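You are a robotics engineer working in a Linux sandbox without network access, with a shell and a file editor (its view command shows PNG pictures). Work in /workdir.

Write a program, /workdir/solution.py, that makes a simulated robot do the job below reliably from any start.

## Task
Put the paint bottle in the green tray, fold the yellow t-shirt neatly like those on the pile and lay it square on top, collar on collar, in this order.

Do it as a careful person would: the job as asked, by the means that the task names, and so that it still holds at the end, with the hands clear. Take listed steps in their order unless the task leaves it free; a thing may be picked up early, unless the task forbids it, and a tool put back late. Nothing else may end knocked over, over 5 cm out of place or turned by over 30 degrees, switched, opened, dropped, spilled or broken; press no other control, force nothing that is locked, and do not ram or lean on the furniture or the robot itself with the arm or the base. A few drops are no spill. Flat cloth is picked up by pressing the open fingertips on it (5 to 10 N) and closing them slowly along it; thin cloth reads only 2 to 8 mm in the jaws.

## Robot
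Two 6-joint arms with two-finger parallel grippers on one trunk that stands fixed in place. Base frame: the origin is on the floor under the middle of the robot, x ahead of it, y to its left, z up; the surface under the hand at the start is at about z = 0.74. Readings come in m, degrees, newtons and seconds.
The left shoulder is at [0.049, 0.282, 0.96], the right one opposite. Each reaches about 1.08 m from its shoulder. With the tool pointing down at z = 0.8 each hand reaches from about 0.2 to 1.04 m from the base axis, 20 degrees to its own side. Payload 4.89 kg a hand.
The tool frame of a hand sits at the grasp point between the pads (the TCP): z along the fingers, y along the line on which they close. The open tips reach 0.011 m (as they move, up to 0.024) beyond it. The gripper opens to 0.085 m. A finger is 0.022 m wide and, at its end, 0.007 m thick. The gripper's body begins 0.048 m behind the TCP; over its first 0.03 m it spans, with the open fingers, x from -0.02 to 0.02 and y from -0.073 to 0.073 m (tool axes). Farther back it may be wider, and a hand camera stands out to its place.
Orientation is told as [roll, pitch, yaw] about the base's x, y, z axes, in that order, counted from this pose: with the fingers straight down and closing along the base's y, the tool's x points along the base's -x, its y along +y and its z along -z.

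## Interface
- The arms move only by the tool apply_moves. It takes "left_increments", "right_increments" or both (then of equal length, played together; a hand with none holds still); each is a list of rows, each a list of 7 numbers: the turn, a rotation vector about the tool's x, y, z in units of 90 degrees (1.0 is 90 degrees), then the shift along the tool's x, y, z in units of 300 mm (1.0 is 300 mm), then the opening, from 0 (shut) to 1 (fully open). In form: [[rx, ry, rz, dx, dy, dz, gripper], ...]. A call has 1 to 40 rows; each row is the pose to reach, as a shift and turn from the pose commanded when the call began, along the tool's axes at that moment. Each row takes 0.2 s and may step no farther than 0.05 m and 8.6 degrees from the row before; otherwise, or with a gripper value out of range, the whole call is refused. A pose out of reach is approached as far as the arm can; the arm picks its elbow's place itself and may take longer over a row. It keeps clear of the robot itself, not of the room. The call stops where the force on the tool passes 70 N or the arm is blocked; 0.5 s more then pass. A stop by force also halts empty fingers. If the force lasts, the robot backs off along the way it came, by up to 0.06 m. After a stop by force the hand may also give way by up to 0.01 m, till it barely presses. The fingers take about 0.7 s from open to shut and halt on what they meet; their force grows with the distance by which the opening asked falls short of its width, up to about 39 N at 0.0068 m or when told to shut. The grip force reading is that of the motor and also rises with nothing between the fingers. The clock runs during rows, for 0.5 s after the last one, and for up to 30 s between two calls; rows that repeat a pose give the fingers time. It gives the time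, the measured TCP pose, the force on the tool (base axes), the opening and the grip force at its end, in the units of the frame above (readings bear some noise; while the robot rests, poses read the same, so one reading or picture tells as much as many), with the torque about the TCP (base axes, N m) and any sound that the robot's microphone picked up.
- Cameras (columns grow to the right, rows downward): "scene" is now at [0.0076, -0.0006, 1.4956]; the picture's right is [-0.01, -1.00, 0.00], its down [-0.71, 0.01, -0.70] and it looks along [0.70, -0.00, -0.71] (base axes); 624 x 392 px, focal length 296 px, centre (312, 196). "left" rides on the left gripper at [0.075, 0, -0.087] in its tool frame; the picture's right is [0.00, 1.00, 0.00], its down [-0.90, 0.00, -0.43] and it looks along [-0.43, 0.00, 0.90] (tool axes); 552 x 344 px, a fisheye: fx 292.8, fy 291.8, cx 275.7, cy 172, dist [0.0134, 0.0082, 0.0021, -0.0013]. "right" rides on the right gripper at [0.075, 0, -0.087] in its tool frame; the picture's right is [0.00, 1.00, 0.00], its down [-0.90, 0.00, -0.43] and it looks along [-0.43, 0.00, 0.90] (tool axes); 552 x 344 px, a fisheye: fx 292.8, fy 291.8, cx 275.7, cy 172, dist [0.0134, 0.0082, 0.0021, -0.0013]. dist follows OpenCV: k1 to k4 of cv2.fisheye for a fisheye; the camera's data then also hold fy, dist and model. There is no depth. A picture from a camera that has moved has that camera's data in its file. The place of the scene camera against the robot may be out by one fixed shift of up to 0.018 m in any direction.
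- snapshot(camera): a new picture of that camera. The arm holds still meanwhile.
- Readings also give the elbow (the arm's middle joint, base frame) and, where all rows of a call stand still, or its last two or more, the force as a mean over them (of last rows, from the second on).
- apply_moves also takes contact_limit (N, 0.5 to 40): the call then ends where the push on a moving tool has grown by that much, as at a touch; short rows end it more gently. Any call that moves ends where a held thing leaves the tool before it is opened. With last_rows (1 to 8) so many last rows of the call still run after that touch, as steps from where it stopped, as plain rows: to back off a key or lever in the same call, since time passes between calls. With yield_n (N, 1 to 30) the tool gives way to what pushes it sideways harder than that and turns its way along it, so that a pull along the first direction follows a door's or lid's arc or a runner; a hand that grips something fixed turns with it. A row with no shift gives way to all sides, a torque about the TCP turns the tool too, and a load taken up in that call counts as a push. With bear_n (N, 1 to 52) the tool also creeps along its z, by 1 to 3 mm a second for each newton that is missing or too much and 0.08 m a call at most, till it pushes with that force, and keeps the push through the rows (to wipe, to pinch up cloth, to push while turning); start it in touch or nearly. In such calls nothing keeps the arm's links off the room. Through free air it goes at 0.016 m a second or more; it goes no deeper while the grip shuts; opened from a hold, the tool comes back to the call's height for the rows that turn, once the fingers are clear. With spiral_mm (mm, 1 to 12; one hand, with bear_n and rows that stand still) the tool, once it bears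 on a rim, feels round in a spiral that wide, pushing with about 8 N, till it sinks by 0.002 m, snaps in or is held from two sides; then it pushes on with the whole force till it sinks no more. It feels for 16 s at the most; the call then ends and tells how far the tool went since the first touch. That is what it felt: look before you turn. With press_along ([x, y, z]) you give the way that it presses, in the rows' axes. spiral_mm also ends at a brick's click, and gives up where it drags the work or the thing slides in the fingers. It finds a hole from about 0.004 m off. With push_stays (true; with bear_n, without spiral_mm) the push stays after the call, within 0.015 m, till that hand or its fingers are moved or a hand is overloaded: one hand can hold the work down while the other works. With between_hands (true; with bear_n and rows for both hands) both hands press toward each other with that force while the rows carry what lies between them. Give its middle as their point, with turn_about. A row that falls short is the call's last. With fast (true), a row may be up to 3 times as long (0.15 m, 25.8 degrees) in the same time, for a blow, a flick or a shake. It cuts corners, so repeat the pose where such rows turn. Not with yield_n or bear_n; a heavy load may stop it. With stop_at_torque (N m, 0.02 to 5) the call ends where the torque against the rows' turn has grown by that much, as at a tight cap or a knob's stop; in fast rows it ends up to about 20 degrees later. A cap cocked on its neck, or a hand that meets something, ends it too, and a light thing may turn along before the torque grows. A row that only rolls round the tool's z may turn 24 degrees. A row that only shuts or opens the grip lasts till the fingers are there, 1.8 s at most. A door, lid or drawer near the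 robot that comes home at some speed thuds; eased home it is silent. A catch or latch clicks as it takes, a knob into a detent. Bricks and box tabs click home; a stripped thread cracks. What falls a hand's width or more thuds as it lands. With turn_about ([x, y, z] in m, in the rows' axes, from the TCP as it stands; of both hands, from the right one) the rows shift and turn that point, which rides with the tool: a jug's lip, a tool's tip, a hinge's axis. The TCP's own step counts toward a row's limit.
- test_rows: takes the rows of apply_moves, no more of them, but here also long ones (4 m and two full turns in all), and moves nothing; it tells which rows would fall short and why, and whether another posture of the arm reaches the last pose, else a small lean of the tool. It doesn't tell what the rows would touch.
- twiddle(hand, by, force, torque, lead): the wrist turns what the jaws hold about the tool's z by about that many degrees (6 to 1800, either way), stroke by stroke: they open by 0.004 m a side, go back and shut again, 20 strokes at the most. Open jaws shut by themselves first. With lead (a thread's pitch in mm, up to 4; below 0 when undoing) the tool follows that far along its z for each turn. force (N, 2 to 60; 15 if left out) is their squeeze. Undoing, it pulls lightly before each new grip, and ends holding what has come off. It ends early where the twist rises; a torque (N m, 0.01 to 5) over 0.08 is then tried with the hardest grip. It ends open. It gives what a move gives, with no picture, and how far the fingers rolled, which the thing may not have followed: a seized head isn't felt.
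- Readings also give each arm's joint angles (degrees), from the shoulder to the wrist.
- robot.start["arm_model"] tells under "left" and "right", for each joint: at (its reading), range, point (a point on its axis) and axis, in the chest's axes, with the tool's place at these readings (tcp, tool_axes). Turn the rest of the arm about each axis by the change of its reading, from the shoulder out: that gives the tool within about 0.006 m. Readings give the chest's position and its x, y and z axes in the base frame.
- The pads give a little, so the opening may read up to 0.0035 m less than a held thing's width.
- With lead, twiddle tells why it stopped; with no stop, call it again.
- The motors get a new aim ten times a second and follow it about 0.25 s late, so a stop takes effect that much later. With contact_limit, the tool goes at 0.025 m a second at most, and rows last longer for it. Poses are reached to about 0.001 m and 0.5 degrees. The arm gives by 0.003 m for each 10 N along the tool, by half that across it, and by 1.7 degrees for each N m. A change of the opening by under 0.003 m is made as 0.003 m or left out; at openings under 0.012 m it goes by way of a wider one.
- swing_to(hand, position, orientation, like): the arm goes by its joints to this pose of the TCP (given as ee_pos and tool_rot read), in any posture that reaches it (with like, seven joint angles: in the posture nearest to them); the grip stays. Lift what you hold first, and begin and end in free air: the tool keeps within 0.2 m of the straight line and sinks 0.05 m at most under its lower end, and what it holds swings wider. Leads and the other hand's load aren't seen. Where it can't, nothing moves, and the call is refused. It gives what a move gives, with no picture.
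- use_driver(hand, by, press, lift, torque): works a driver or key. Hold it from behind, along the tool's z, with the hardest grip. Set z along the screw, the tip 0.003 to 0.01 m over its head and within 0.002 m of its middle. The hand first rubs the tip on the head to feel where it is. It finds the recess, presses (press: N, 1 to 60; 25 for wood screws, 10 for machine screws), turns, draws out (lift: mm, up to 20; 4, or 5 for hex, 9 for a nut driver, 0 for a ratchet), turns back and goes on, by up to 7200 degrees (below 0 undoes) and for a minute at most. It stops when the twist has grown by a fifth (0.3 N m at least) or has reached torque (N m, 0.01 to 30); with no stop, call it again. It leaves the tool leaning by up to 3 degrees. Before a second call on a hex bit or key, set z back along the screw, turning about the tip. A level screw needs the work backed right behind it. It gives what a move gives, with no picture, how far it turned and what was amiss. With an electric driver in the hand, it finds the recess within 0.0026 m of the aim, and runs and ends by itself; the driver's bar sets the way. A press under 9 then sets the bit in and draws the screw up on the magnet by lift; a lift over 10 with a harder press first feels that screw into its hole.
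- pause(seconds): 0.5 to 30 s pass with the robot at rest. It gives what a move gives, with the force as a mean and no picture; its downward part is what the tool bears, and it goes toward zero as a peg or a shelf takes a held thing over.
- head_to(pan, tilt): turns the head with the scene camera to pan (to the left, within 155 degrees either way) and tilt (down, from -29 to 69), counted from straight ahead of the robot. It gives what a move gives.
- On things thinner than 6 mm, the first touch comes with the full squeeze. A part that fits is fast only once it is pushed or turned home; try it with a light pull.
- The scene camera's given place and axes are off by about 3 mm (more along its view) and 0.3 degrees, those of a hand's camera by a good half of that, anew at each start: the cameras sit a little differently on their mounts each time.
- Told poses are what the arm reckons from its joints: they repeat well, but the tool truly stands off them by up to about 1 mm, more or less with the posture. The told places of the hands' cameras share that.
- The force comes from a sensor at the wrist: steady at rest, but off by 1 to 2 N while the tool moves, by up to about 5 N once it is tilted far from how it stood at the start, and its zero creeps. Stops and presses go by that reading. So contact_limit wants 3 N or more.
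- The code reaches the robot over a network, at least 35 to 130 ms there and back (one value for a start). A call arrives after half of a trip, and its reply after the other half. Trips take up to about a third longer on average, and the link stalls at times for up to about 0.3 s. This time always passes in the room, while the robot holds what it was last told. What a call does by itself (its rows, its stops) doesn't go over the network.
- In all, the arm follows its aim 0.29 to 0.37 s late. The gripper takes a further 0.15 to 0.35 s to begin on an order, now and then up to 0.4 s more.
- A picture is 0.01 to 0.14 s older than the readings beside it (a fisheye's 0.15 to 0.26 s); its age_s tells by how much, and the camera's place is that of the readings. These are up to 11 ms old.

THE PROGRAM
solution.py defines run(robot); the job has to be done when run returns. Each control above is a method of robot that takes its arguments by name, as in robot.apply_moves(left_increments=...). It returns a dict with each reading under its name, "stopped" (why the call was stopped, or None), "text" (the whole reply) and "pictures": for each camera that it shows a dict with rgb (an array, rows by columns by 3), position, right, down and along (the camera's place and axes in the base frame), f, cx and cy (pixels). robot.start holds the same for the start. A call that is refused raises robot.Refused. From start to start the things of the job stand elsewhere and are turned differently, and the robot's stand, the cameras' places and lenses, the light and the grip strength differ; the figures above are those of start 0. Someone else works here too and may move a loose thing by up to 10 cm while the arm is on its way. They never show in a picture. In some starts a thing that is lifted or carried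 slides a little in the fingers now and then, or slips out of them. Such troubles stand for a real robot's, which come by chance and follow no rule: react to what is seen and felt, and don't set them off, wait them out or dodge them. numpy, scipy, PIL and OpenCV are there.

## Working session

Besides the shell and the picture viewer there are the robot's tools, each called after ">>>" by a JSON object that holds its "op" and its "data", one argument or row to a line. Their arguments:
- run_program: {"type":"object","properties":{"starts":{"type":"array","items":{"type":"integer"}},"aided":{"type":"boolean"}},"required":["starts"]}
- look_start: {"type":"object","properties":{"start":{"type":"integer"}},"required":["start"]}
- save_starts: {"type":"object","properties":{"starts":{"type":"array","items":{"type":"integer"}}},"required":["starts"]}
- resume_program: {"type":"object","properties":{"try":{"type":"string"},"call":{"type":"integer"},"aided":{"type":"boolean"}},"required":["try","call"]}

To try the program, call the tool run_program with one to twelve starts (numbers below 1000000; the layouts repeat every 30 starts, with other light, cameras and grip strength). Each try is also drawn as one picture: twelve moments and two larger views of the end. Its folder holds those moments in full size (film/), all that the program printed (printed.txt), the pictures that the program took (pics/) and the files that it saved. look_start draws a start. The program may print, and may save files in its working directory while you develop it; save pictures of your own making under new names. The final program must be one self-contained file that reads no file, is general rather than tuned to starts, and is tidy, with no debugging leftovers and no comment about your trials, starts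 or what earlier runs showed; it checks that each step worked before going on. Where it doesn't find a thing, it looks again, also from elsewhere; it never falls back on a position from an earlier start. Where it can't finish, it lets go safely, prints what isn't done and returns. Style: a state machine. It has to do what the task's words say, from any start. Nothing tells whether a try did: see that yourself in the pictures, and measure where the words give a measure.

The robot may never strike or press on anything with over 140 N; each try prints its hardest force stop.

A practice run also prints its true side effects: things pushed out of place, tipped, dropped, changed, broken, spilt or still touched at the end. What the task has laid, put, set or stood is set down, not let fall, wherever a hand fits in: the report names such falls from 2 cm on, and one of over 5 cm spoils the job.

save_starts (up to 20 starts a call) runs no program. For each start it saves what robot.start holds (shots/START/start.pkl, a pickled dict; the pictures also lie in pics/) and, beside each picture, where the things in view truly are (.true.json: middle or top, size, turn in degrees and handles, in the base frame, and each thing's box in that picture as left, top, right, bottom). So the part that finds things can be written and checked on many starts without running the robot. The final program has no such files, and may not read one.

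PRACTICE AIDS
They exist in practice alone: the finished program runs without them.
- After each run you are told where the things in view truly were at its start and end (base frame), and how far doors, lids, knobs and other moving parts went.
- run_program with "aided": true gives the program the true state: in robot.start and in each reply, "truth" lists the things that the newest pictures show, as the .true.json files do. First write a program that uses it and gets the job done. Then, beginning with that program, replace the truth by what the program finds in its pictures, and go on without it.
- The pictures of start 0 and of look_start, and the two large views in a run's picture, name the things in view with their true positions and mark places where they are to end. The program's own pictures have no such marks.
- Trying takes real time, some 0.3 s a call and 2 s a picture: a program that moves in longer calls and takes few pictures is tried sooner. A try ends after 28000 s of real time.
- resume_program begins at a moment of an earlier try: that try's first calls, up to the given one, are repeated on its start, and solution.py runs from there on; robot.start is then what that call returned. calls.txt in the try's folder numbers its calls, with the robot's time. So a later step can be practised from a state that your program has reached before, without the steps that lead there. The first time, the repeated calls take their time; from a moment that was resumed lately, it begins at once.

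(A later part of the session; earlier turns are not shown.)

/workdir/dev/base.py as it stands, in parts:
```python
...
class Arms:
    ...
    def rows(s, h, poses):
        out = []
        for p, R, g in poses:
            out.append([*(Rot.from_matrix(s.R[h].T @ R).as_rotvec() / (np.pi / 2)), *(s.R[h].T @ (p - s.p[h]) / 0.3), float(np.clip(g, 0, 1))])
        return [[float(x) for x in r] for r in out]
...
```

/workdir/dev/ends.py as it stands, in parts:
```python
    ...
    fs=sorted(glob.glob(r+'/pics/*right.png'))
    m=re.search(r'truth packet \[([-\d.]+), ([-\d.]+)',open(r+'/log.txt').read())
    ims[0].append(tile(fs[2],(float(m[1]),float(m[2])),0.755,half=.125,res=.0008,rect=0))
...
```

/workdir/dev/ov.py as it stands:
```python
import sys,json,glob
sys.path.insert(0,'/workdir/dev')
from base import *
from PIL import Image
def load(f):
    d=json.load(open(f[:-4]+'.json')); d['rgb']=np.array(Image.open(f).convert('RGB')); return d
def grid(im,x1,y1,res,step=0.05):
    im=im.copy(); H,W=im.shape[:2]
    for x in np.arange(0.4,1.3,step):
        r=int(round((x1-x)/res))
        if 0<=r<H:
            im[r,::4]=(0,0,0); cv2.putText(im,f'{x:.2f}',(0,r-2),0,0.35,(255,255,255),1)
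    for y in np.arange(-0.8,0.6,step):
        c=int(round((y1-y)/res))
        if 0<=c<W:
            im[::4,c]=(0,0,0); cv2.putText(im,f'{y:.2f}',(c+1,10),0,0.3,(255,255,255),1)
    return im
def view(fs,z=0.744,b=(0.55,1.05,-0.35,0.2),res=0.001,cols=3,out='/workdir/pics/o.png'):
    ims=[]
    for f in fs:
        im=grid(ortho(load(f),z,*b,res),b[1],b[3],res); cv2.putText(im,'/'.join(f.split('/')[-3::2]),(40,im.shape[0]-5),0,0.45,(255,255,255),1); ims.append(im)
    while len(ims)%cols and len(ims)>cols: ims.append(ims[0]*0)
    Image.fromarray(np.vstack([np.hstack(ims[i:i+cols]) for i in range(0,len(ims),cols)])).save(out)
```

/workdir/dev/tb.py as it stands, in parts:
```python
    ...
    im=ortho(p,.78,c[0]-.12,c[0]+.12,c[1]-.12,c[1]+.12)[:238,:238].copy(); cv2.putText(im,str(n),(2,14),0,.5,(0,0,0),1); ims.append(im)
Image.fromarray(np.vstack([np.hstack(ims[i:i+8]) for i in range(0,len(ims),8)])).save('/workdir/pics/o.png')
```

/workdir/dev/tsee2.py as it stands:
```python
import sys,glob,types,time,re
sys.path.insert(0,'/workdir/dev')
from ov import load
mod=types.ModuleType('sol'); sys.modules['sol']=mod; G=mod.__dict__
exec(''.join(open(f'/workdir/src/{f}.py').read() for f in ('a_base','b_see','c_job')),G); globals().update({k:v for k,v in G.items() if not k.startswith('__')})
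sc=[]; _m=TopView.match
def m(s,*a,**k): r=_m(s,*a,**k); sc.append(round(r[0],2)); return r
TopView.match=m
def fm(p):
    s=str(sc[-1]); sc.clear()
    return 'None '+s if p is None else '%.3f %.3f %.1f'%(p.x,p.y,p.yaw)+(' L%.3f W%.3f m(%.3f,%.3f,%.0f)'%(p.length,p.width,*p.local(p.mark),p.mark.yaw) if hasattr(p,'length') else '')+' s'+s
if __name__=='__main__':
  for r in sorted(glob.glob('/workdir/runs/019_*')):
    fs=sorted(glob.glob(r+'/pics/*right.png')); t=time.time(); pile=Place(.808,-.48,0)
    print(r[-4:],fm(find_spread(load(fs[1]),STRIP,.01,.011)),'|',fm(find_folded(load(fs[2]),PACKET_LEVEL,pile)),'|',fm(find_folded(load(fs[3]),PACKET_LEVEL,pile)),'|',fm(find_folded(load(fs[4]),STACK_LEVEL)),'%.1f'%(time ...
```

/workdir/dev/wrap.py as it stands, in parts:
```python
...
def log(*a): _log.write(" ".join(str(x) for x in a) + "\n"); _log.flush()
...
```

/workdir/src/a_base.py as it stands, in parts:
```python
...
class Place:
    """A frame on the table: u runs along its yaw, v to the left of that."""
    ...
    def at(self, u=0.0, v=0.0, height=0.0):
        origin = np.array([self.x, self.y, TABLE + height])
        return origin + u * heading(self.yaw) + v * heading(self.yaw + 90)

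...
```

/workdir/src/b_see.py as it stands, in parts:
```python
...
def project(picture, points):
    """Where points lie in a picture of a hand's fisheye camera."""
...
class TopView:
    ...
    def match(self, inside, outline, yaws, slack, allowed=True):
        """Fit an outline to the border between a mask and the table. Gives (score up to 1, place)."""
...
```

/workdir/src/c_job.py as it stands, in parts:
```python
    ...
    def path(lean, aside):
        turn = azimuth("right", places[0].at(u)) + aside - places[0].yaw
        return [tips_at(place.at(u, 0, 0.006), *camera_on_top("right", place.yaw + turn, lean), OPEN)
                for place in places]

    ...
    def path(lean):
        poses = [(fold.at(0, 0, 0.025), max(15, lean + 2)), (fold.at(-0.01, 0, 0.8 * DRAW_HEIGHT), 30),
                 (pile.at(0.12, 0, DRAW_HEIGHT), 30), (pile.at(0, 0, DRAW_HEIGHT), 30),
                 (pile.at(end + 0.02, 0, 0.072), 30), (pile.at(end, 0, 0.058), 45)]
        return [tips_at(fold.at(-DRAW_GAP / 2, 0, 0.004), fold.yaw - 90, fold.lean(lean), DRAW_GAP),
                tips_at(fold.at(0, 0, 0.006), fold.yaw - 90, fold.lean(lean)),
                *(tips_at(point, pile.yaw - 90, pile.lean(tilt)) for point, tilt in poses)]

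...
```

>>> {"op": "run_program", "data": {
  "starts": [2427,2443,2476,2500,2429,2451,2479,2495,2424,2448,2468,2502],
  "aided": true
}}

```text
start 2427: the program ran to its end; ended at 257 s after 106 calls; force stops 0; side effects: none; picture: runs/022_start2427/film.png
truly, at the start (base frame, m): paint bottle middle [0.784, -0.308, 0.79], turned -72.0 degrees; green tray inside top [0.744, 0.088, 0.744], turned -75.0 degrees; yellow t-shirt middle [0.848, -0.125, 0.742], its own corners (two of the hem, then the upper outer ends) [[0.666, 0.009, 0.742], [0.666, -0.26, 0.745], [0.936, -0.335, 0.743], [0.936, 0.084, 0.743]], the middle of its top edge [1.009, -0.125, 0.742], 100% lying open; green tray middle [0.744, 0.088, 0.75], turned -75.0 degrees; folded yellow t-shirt middle [0.894, -0.488, 0.77], turned -94.0 degrees
truly, at the end (base frame, m): paint bottle middle [0.742, 0.091, 0.794], turned -42.0 degrees; green tray inside top [0.744, 0.088, 0.744], turned -75.0 degrees; yellow t-shirt middle [0.895, -0.488, 0.793], its own corners (two of the hem, then the upper outer ends) [[0.982, -0.46, 0.788], [0.955, -0.557, 0.792], [0.938, -0.452, 0.794], [0.94, -0.513, 0.788]], the middle of its top edge [0.979, -0.499, 0.785], 27% lying open; paint pot strip middle [0.81, 0.6, 0.748], turned -12.0 degrees; folded yellow t-shirt middle [0.897, -0.49, 0.77], turned -94.0 degrees; folded yellow t-shirt middle [0.889, -0.489, 0.75], turned -97.0 degrees
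Done.

start 2443: the program ran to its end; ended at 276 s after 113 calls; force stops 0; side effects: none; picture: runs/022_start2443/film.png
truly, at the start (base frame, m): paint bottle middle [0.74, -0.209, 0.79], turned -101.0 degrees; green tray inside top [0.746, 0.192, 0.744], turned -105.0 degrees; yellow t-shirt middle [0.849, -0.025, 0.742], its own corners (two of the hem, then the upper outer ends) [[0.667, 0.109, 0.742], [0.666, -0.16, 0.745], [0.936, -0.235, 0.743], [0.937, 0.184, 0.743]], the middle of its top edge [1.01, -0.025, 0.742], 100% lying open; green tray middle [0.746, 0.192, 0.75], turned -105.0 degrees; folded yellow t-shirt middle [0.89, -0.357, 0.77], turned -71.0 degrees; folded yellow t-shirt middle [0.886, -0.35, 0.75], turned -74.0 degrees
truly, at the end (base frame, m): paint bottle middle [0.743, 0.195, 0.794], turned -74.0 degrees; green tray inside top [0.746, 0.192, 0.744], turned -105.0 degrees; yellow t-shirt middle [0.885, -0.366, 0.792], its own corners (two of the hem, then the upper outer ends) [[0.962, -0.31, 0.788], [0.959, -0.407, 0.789], [0.912, -0.322, 0.797], [0.93, -0.358, 0.785]], the middle of its top edge [0.973, -0.349, 0.781], 30% lying open; paint pot strip middle [0.81, 0.7, 0.748], turned -12.0 degrees; folded yellow t-shirt middle [0.854, -0.362, 0.75], turned -70.0 degrees; folded yellow t-shirt middle [0.882, -0.359, 0.77], turned -71.0 degrees; green tray middle [0.746, 0.192, 0.75], turned -105.0 degrees
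Giving up: the t-shirt does not lie square on the pile
Not done: lay the t-shirt on the pile

start 2476: the program ran to its end; ended at 272 s after 111 calls; force stops 0; side effects: none; picture: runs/022_start2476/film.png
truly, at the start (base frame, m): paint bottle middle [0.693, -0.184, 0.79], turned -54.0 degrees; green tray inside top [0.878, 0.316, 0.744], turned -89.0 degrees; yellow t-shirt middle [0.849, 0.025, 0.742], its own corners (two of the hem, then the upper outer ends) [[0.667, 0.159, 0.742], [0.666, -0.11, 0.745], [0.936, -0.185, 0.743], [0.937, 0.234, 0.743]], the middle of its top edge [1.01, 0.025, 0.742], 100% lying open; green tray middle [0.878, 0.316, 0.75], turned -89.0 degrees; folded yellow t-shirt middle [0.865, -0.351, 0.77], turned -82.0 degrees; folded yellow t-shirt middle [0.863, -0.344, 0.75], turned -85.0 degrees
truly, at the end (base frame, m): paint bottle middle [0.878, 0.316, 0.794], turned -17.0 degrees; green tray inside top [0.878, 0.316, 0.744], turned -89.0 degrees; yellow t-shirt middle [0.86, -0.349, 0.791], its own corners (two of the hem, then the upper outer ends) [[0.952, -0.288, 0.785], [0.947, -0.387, 0.791], [0.875, -0.297, 0.795], [0.883, -0.41, 0.79]], the middle of its top edge [0.944, -0.33, 0.788], 28% lying open; folded yellow t-shirt middle [0.861, -0.351, 0.77], turned -83.0 degrees; folded yellow t-shirt middle [0.862, -0.344, 0.75], turned -85.0 degrees; long wall middle [0.683, -0.83, 0.762], turned 90.0 degrees; paint pot strip middle [0.81, 0.75, 0.748], turned -12.0 degrees; long wall middle [0.735, -0.83, 0.762], turned -90.0 degrees
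Done.

start 2500: the program ran to its end; ended at 277 s after 106 calls; force stops 0; side effects: none; picture: runs/022_start2500/film.png
truly, at the start (base frame, m): paint bottle middle [0.688, -0.32, 0.79], turned -109.0 degrees; green tray inside top [0.739, 0.147, 0.744], turned -95.0 degrees; yellow t-shirt middle [0.849, -0.125, 0.742], its own corners (two of the hem, then the upper outer ends) [[0.666, 0.01, 0.742], [0.667, -0.259, 0.745], [0.936, -0.334, 0.743], [0.936, 0.084, 0.743]], the middle of its top edge [1.01, -0.125, 0.742], 100% lying open; green tray middle [0.739, 0.147, 0.75], turned -95.0 degrees
truly, at the end (base frame, m): paint bottle middle [0.738, 0.15, 0.794], turned -74.0 degrees; green tray inside top [0.739, 0.147, 0.744], turned -95.0 degrees; yellow t-shirt middle [0.854, -0.519, 0.792], its own corners (two of the hem, then the upper outer ends) [[0.954, -0.513, 0.787], [0.885, -0.605, 0.79], [0.907, -0.507, 0.794], [0.876, -0.563, 0.785]], the middle of its top edge [0.934, -0.558, 0.781], 29% lying open; paint pot strip middle [0.81, 0.6, 0.748], turned -12.0 degrees; folded yellow t-shirt middle [0.857, -0.515, 0.77], turned -113.0 degrees; folded yellow t-shirt middle [0.854, -0.515, 0.75], turned -115.0 degrees
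Done.

start 2429: the program ran to its end; ended at 266 s after 106 calls; force stops 0; side effects: none; picture: runs/022_start2429/film.png
truly, at the start (base frame, m): paint bottle middle [0.76, -0.303, 0.79], turned -108.0 degrees; green tray inside top [0.76, 0.129, 0.744], turned -87.0 degrees; yellow t-shirt middle [0.848, -0.125, 0.742], its own corners (two of the hem, then the upper outer ends) [[0.666, 0.009, 0.742], [0.666, -0.26, 0.745], [0.936, -0.335, 0.743], [0.936, 0.084, 0.743]], the middle of its top edge [1.009, -0.125, 0.742], 100% lying open; folded yellow t-shirt middle [0.802, -0.526, 0.77], turned -126.0 degrees; folded yellow t-shirt middle [0.8, -0.518, 0.75], turned -128.0 degrees; green tray middle [0.76, 0.129, 0.75], turned -87.0 degrees
truly, at the end (base frame, m): paint bottle middle [0.758, 0.128, 0.794], turned -76.0 degrees; green tray inside top [0.76, 0.129, 0.744], turned -87.0 degrees; yellow t-shirt middle [0.803, -0.527, 0.792], its own corners (two of the hem, then the upper outer ends) [[0.887, -0.545, 0.788], [0.833, -0.609, 0.789], [0.856, -0.515, 0.795], [0.827, -0.567, 0.789]], the middle of its top edge [0.876, -0.577, 0.78], 29% lying open; folded yellow t-shirt middle [0.802, -0.526, 0.77], turned -126.0 degrees; folded yellow t-shirt middle [0.8, -0.518, 0.75], turned -128.0 degrees; paint pot strip middle [0.81, 0.6, 0.748], turned -12.0 degrees
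Done.

start 2451: the program ran to its end; ended at 293 s after 113 calls; force stops 0; side effects: none; picture: runs/022_start2451/film.png
truly, at the start (base frame, m): paint bottle middle [0.713, -0.317, 0.79], turned -129.0 degrees; green tray inside top [0.779, 0.146, 0.744], turned -103.0 degrees; yellow t-shirt middle [0.849, -0.125, 0.742], its own corners (two of the hem, then the upper outer ends) [[0.666, 0.01, 0.742], [0.667, -0.259, 0.745], [0.936, -0.334, 0.743], [0.936, 0.084, 0.743]], the middle of its top edge [1.01, -0.125, 0.742], 100% lying open; green tray middle [0.779, 0.146, 0.75], turned -103.0 degrees; folded yellow t-shirt middle [0.824, -0.549, 0.77], turned -63.0 degrees; folded yellow t-shirt middle [0.819, -0.544, 0.75], turned -65.0 degrees
truly, at the end (base frame, m): paint bottle middle [0.778, 0.147, 0.794], turned -96.0 degrees; green tray inside top [0.779, 0.146, 0.744], turned -103.0 degrees; yellow t-shirt middle [0.824, -0.552, 0.793], its own corners (two of the hem, then the upper outer ends) [[0.885, -0.49, 0.789], [0.907, -0.584, 0.791], [0.849, -0.497, 0.794], [0.864, -0.556, 0.785]], the middle of its top edge [0.908, -0.518, 0.781], 28% lying open; folded yellow t-shirt middle [0.824, -0.549, 0.77], turned -63.0 degrees; folded yellow t-shirt middle [0.819, -0.544, 0.75], turned -65.0 degrees; paint pot strip middle [0.81, 0.6, 0.748], turned -12.0 degrees
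Done.

start 2479: the program ran to its end; ended at 272 s after 106 calls; force stops 0; side effects: none; picture: runs/022_start2479/film.png
truly, at the start (base frame, m): paint bottle middle [0.752, -0.14, 0.79], turned -110.0 degrees; green tray inside top [0.688, 0.299, 0.744], turned -108.0 degrees; yellow t-shirt middle [0.799, 0.075, 0.742], its own corners (two of the hem, then the upper outer ends) [[0.617, 0.21, 0.742], [0.616, -0.06, 0.745], [0.886, -0.135, 0.743], [0.887, 0.284, 0.743]], the middle of its top edge [0.96, 0.075, 0.742], 100% lying open; green tray middle [0.688, 0.299, 0.75], turned -108.0 degrees; folded yellow t-shirt middle [0.758, -0.31, 0.77], turned -96.0 degrees; folded yellow t-shirt middle [0.755, -0.312, 0.75], turned -98.0 degrees
truly, at the end (base frame, m): paint bottle middle [0.686, 0.303, 0.794], turned -79.0 degrees; green tray inside top [0.688, 0.299, 0.744], turned -108.0 degrees; yellow t-shirt middle [0.75, -0.316, 0.792], its own corners (two of the hem, then the upper outer ends) [[0.841, -0.289, 0.788], [0.802, -0.376, 0.789], [0.813, -0.318, 0.788], [0.784, -0.354, 0.786]], the middle of its top edge [0.839, -0.326, 0.782], 30% lying open; green tray middle [0.688, 0.299, 0.75], turned -108.0 degrees; folded yellow t-shirt middle [0.756, -0.31, 0.77], turned -96.0 degrees; long wall middle [0.633, -0.78, 0.762], turned 90.0 degrees; folded yellow t-shirt middle [0.755, -0.312, 0.75], turned -98.0 degrees; long wall middle [0.685, -0.78, 0.762], turned -90.0 degrees; end wall middle [0.733, -0.805, 0.762], turned -90.0 degrees; paint pot strip middle [0.76, 0.8, 0.748], turned -12.0 degrees
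Giving up: the t-shirt does not lie square on the pile
Not done: lay the t-shirt on the pile

start 2495: the program ran to its end; ended at 273 s after 109 calls; force stops 0; side effects: none; picture: runs/022_start2495/film.png
truly, at the start (base frame, m): paint bottle middle [0.809, -0.27, 0.79], turned -75.0 degrees; green tray inside top [0.81, 0.201, 0.744], turned -117.0 degrees; yellow t-shirt middle [0.899, -0.075, 0.742], its own corners (two of the hem, then the upper outer ends) [[0.716, 0.059, 0.742], [0.716, -0.21, 0.745], [0.986, -0.285, 0.743], [0.987, 0.134, 0.743]], the middle of its top edge [1.06, -0.075, 0.742], 100% lying open; green tray middle [0.81, 0.201, 0.75], turned -117.0 degrees
truly, at the end (base frame, m): paint bottle middle [0.808, 0.204, 0.794], turned -45.0 degrees; green tray inside top [0.81, 0.201, 0.744], turned -117.0 degrees; yellow t-shirt middle [0.828, -0.491, 0.793], its own corners (two of the hem, then the upper outer ends) [[0.91, -0.45, 0.79], [0.903, -0.536, 0.789], [0.859, -0.447, 0.799], [0.869, -0.518, 0.788]], the middle of its top edge [0.917, -0.491, 0.782], 28% lying open; folded yellow t-shirt middle [0.821, -0.492, 0.77], turned -89.0 degrees; folded yellow t-shirt middle [0.818, -0.489, 0.75], turned -91.0 degrees; paint pot strip middle [0.86, 0.65, 0.748], turned -12.0 degrees
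Done.

start 2424: the program ran to its end; ended at 271 s after 106 calls; force stops 0; side effects: none; picture: runs/022_start2424/film.png
truly, at the start (base frame, m): paint bottle middle [0.673, -0.325, 0.79], turned -59.0 degrees; green tray inside top [0.766, 0.169, 0.744], turned -64.0 degrees; yellow t-shirt middle [0.799, -0.125, 0.742], its own corners (two of the hem, then the upper outer ends) [[0.616, 0.01, 0.742], [0.617, -0.259, 0.745], [0.886, -0.334, 0.743], [0.886, 0.084, 0.743]], the middle of its top edge [0.96, -0.125, 0.742], 100% lying open; green tray middle [0.766, 0.169, 0.75], turned -64.0 degrees; paint pot strip middle [0.76, 0.6, 0.748], turned -12.0 degrees; folded yellow t-shirt middle [0.81, -0.517, 0.77], turned -94.0 degrees; folded yellow t-shirt middle [0.806, -0.518, 0.75], turned -97.0 degrees
truly, at the end (base frame, m): paint bottle middle [0.763, 0.169, 0.794], turned -24.0 degrees; green tray inside top [0.766, 0.169, 0.744], turned -64.0 degrees; yellow t-shirt middle [0.803, -0.517, 0.793], its own corners (two of the hem, then the upper outer ends) [[0.897, -0.485, 0.789], [0.874, -0.58, 0.791], [0.842, -0.486, 0.796], [0.838, -0.541, 0.788]], the middle of its top edge [0.887, -0.52, 0.791], 27% lying open; paint pot strip middle [0.76, 0.6, 0.748], turned -12.0 degrees; folded yellow t-shirt middle [0.81, -0.517, 0.77], turned -94.0 degrees; folded yellow t-shirt middle [0.806, -0.518, 0.75], turned -97.0 degrees
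Done.

start 2448: the program ran to its end; ended at 290 s after 112 calls; force stops 0; side effects: none; picture: runs/022_start2448/film.png
truly, at the start (base frame, m): paint bottle middle [0.862, -0.237, 0.79], turned -92.0 degrees; green tray inside top [0.861, 0.215, 0.744], turned -109.0 degrees; yellow t-shirt middle [0.899, -0.075, 0.742], its own corners (two of the hem, then the upper outer ends) [[0.716, 0.059, 0.742], [0.716, -0.21, 0.745], [0.986, -0.285, 0.743], [0.987, 0.134, 0.743]], the middle of its top edge [1.06, -0.075, 0.742], 100% lying open; folded yellow t-shirt middle [0.844, -0.45, 0.77], turned -109.0 degrees; folded yellow t-shirt middle [0.841, -0.452, 0.75], turned -111.0 degrees; green tray middle [0.861, 0.215, 0.75], turned -109.0 degrees
truly, at the end (base frame, m): paint bottle middle [0.861, 0.218, 0.794], turned -64.0 degrees; green tray inside top [0.861, 0.215, 0.744], turned -109.0 degrees; yellow t-shirt middle [0.838, -0.451, 0.794], its own corners (two of the hem, then the upper outer ends) [[0.934, -0.46, 0.785], [0.901, -0.514, 0.791], [0.877, -0.433, 0.795], [0.837, -0.519, 0.789]], the middle of its top edge [0.915, -0.489, 0.795], 27% lying open; folded yellow t-shirt middle [0.844, -0.45, 0.77], turned -109.0 degrees; folded yellow t-shirt middle [0.841, -0.452, 0.75], turned -111.0 degrees; paint pot strip middle [0.86, 0.65, 0.748], turned -12.0 degrees
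Done.

start 2468: the program ran to its end; ended at 281 s after 105 calls; force stops 0; side effects: none; picture: runs/022_start2468/film.png
truly, at the start (base frame, m): paint bottle middle [0.714, -0.198, 0.79], turned -109.0 degrees; green tray inside top [0.753, 0.281, 0.744], turned -95.0 degrees; yellow t-shirt middle [0.849, 0.025, 0.742], its own corners (two of the hem, then the upper outer ends) [[0.667, 0.159, 0.742], [0.666, -0.11, 0.745], [0.936, -0.185, 0.743], [0.937, 0.234, 0.743]], the middle of its top edge [1.01, 0.025, 0.742], 100% lying open; green tray middle [0.753, 0.281, 0.75], turned -95.0 degrees; folded yellow t-shirt middle [0.833, -0.37, 0.77], turned -70.0 degrees; folded yellow t-shirt middle [0.829, -0.362, 0.75], turned -73.0 degrees
truly, at the end (base frame, m): paint bottle middle [0.749, 0.284, 0.794], turned -79.0 degrees; green tray inside top [0.753, 0.281, 0.744], turned -95.0 degrees; yellow t-shirt middle [0.822, -0.378, 0.791], its own corners (two of the hem, then the upper outer ends) [[0.902, -0.321, 0.789], [0.91, -0.406, 0.789], [0.834, -0.32, 0.799], [0.865, -0.396, 0.787]], the middle of its top edge [0.904, -0.349, 0.787], 29% lying open; folded yellow t-shirt middle [0.833, -0.37, 0.77], turned -70.0 degrees; green tray middle [0.753, 0.281, 0.75], turned -95.0 degrees; folded yellow t-shirt middle [0.829, -0.362, 0.75], turned -73.0 degrees; long wall middle [0.683, -0.83, 0.762], turned 90.0 degrees; paint pot strip middle [0.81, 0.75, 0.748], turned -12.0 degrees; long wall middle [0.735, -0.83, 0.762], turned -90.0 degrees
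Done.

start 2502: the program ran to its end; ended at 270 s after 106 calls; force stops 0; side effects: none; picture: runs/022_start2502/film.png
truly, at the start (base frame, m): paint bottle middle [0.766, -0.253, 0.79], turned -69.0 degrees; green tray inside top [0.707, 0.143, 0.744], turned -82.0 degrees; yellow t-shirt middle [0.799, -0.075, 0.742], its own corners (two of the hem, then the upper outer ends) [[0.616, 0.06, 0.742], [0.617, -0.209, 0.745], [0.886, -0.284, 0.743], [0.886, 0.134, 0.743]], the middle of its top edge [0.96, -0.075, 0.742], 100% lying open; green tray middle [0.707, 0.143, 0.75], turned -82.0 degrees; folded yellow t-shirt middle [0.767, -0.445, 0.77], turned -122.0 degrees; folded yellow t-shirt middle [0.765, -0.44, 0.75], turned -125.0 degrees; paint pot strip middle [0.76, 0.65, 0.748], turned -12.0 degrees
truly, at the end (base frame, m): paint bottle middle [0.704, 0.146, 0.794], turned -39.0 degrees; green tray inside top [0.707, 0.143, 0.744], turned -82.0 degrees; yellow t-shirt middle [0.76, -0.448, 0.792], its own corners (two of the hem, then the upper outer ends) [[0.86, -0.466, 0.791], [0.794, -0.537, 0.79], [0.808, -0.438, 0.795], [0.775, -0.498, 0.788]], the middle of its top edge [0.826, -0.502, 0.788], 28% lying open; folded yellow t-shirt middle [0.767, -0.445, 0.77], turned -122.0 degrees; folded yellow t-shirt middle [0.765, -0.44, 0.75], turned -125.0 degrees; paint pot strip middle [0.76, 0.65, 0.748], turned -12.0 degrees
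Done.
```

```bash
cd /workdir && cat > dev/sheet2.py <<'EOF'
"""sheet2.py NNN col...   col = name[:index] of a saved look; one tile per run and col, in the found frame"""
import sys,glob,pickle,re,os
sys.path.insert(0,'/workdir/dev')
from tsee2 import *
from PIL import Image
LEV=dict(strip=.01,packet=.012,pile=.033,stack=.048)
def sees(r):
    out=[]
    for l in open(r+'/log.txt'):
        m=re.match(r'SEE \S+ \(\d+ s\) (\d+) (.+?) x=(\S+) y=(\S+) yaw=(\S+)',l)
        if m: out.append((int(m[1]),m[2],Place(*map(float,m.groups()[2:]))))
    return out
def tile(r,col,half=.12,px=.0009):
    name,_,i=col.partition(':'); i=int(i or -1); n=int(2*half/px); fs=sorted(glob.glob(f'{r}/v*_{name}.pkl'))
    if not -len(fs)<=i<len(fs): return np.zeros((n,n,3),np.uint8)
    pic=pickle.load(open(fs[i],'rb')); k=int(os.path.basename(fs[i])[1:3])
    if name.startswith('side'): im=cv2.resize(np.ascontiguousarray(pic['rgb'][::-1,::-1][60:330,130:420]),(n,n))
    else:
        S=sees(r); p=[s[2] for s in S if s[0]<=k and s[1]==('pile' if name=='stack' else name)] or [S[-1][2]]; p=p[-1]
        if name=='strip': half,px=half*1.7,px*1.7
        t=half-np.arange(n)*px; U,V=np.meshgrid(t,t,indexing='ij')
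        im=cv2.remap(np.ascontiguousarray(pic['rgb']),*project(pic,p.at(U[...,None],V[...,None],LEV[name])),cv2.INTER_CUBIC)
        im=(255*(im/255.)**1.6).astype(np.uint8)
        for e,c in ((0,(255,0,255)),(.025,(0,255,255))):
            a,b=(.178 if name=='strip' else .089)+e,.0815+e; cv2.rectangle(im,(int((half-b)/px),int((half-a)/px)),(int((half+b)/px),int((half+a)/px)),c,1)
    cv2.putText(im,r.split('start')[-1]+' '+col,(3,n-4),0,.45,(255,255,255),1); return im
if __name__=='__main__':
    runs=sorted(glob.glob(f'/workdir/runs/{sys.argv[1]}_*'),key=lambda p:int(p.split('start')[-1].split('_')[0])); rows=[]
    for i in range(0,len(runs),6):
        for col in sys.argv[2:]:
            row=[tile(r,col) for r in runs[i:i+6]]; rows.append(np.hstack(row+[row[0]*0]*(6-len(row))))
    Image.fromarray(np.vstack(rows)).save('/workdir/pics/o.png')
EOF
python3 dev/sheet2.py 022 packet:0 packet:-1 stack:0; for r in runs/022_*; do echo $r $(grep -E "^variant|END" $r/log.txt) $(grep -E "^SIDE" $r/log.txt | grep -oE "top_z.: [0-9.]+" | cut -c8-); done
```

```text
runs/022_start2424 variant 0 END real 1353.8569874763489 0.815 0.815
runs/022_start2427 variant 0 END real 1364.6455762386322 0.823 0.823
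runs/022_start2429 variant 0 END real 1376.7657177448273 0.813 0.813
runs/022_start2443 variant 1 END real 1345.0992448329926 0.812 0.812
runs/022_start2448 variant 1 END real 1555.304769039154 0.82 0.819
runs/022_start2451 variant 1 END real 1557.6494464874268 0.815 0.814
runs/022_start2468 variant 2 END real 1506.402544260025 0.81 0.81
runs/022_start2476 variant 2 END real 1380.8150570392609 0.812 0.811
runs/022_start2479 variant 2 END real 1403.1687200069427 0.814 0.814
runs/022_start2495 variant 3 END real 1279.70414686203 0.816 0.815
runs/022_start2500 variant 3 END real 1476.4485440254211 0.814 0.813
runs/022_start2502 variant 3 END real 1532.864436864853 0.814 0.814
```

View /workdir/pics/o.png

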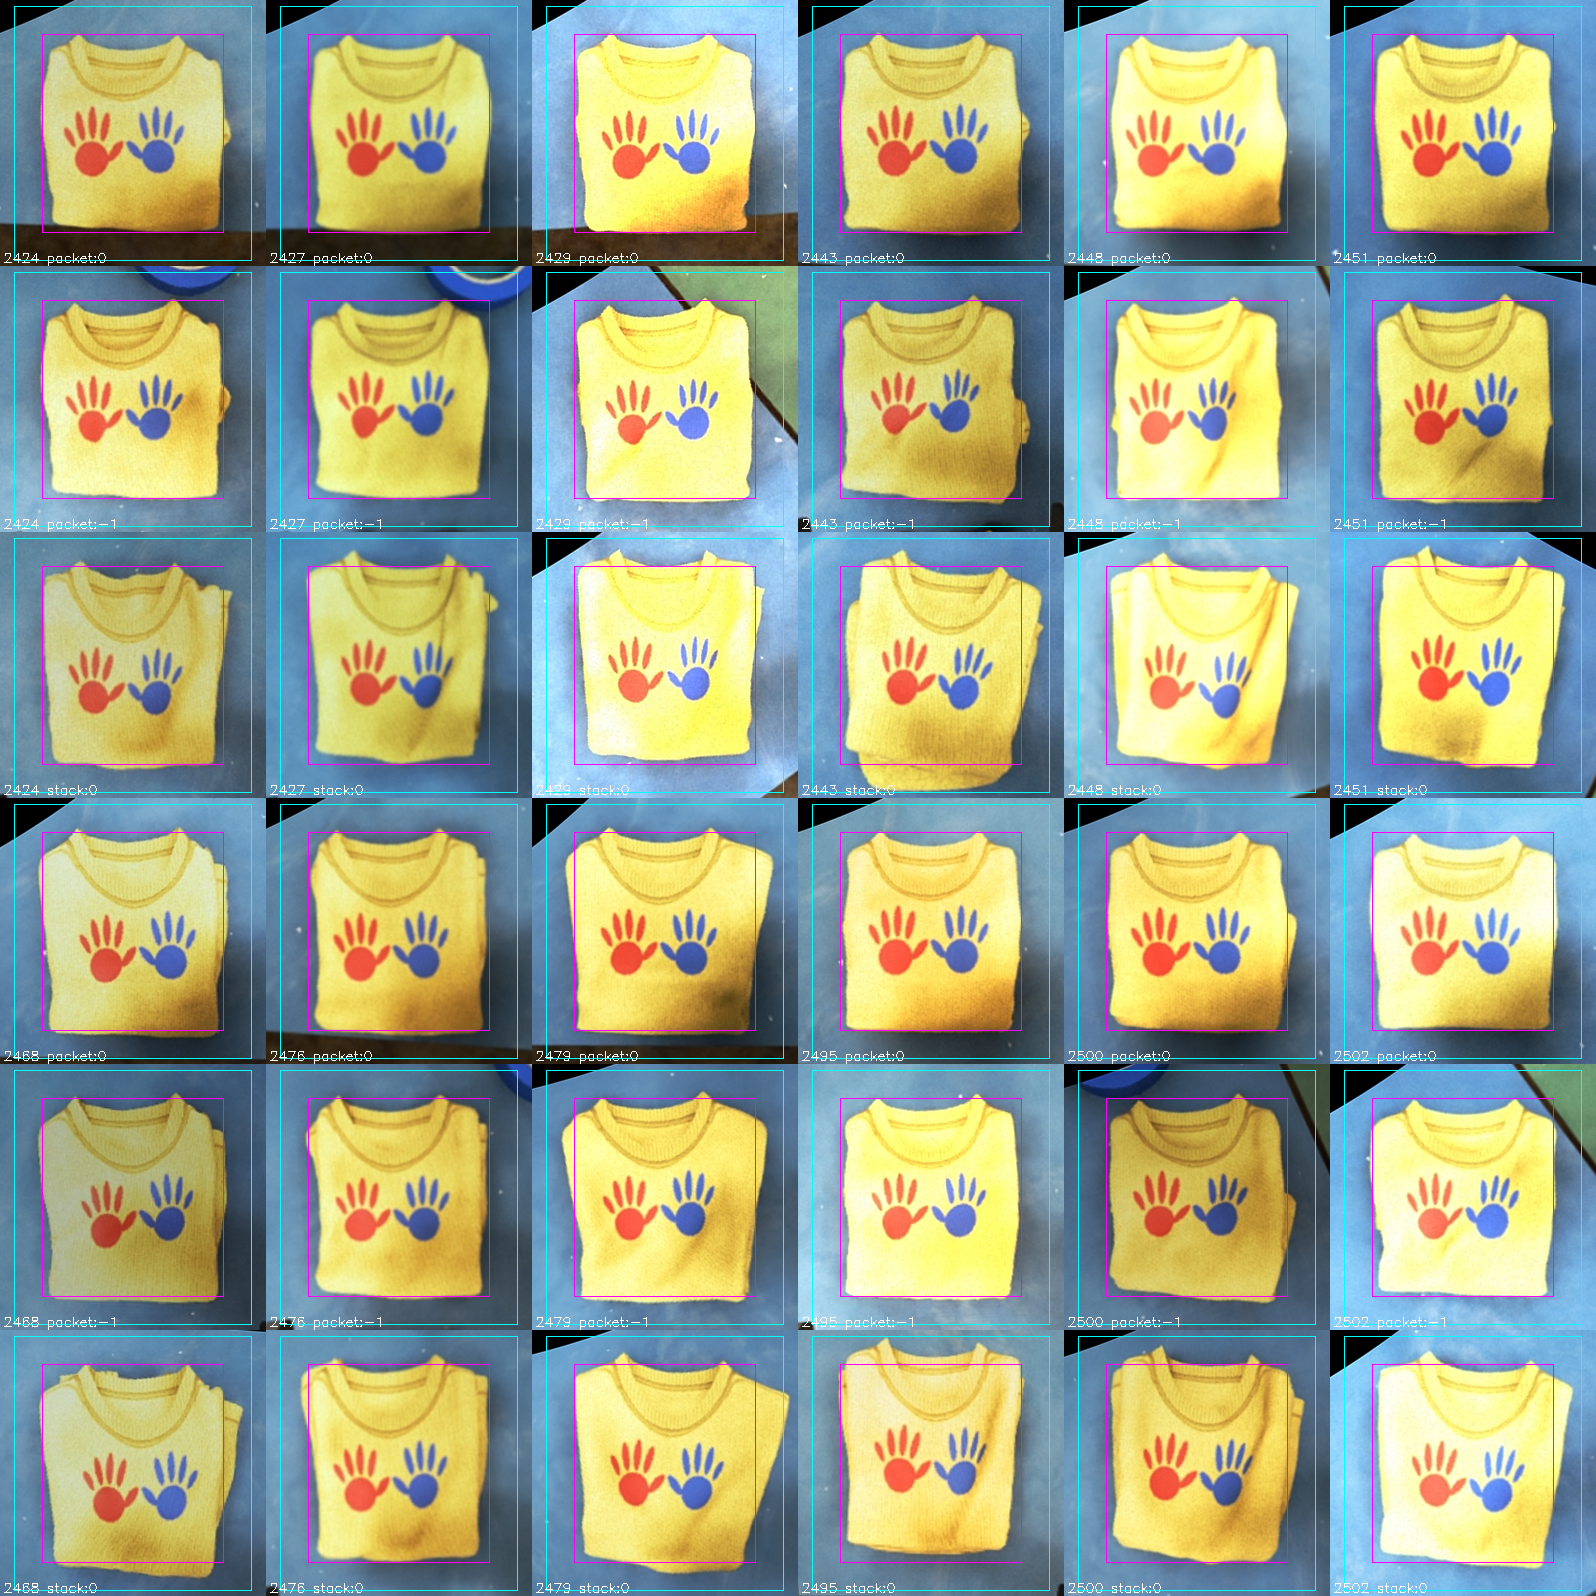

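```bash
cd /workdir; ls; ls dev src; cat dev/mk.sh
```

```text
dev
pics
runs
shots
solution.py
src
start0
summ.py
dev:
base.py
ends.py
fake.py
fake2.py
lay.py
lib.py
mk.sh
multi.py
ops.py
ov.py
p1.py
p10.py
p11.py
p12.py
p13.py
p2.py
p3.py
p4.py
p5.py
p6.py
p7.py
p8.py
p9.py
sheet.py
sheet2.py
tb.py
tb2.py
top.py
tsee.py
tsee2.py
v20.py
var.txt
vsmoke.py
wrap.py

src:
a_base.py
b_see.py
c_job.py
#!/bin/sh
cd /workdir; cat src/a_base.py src/b_see.py src/c_job.py ${1:+dev/wrap.py dev/$1.py} > solution.py; python3 -m py_compile solution.py && rm -rf __pycache__ && wc -l solution.py
```

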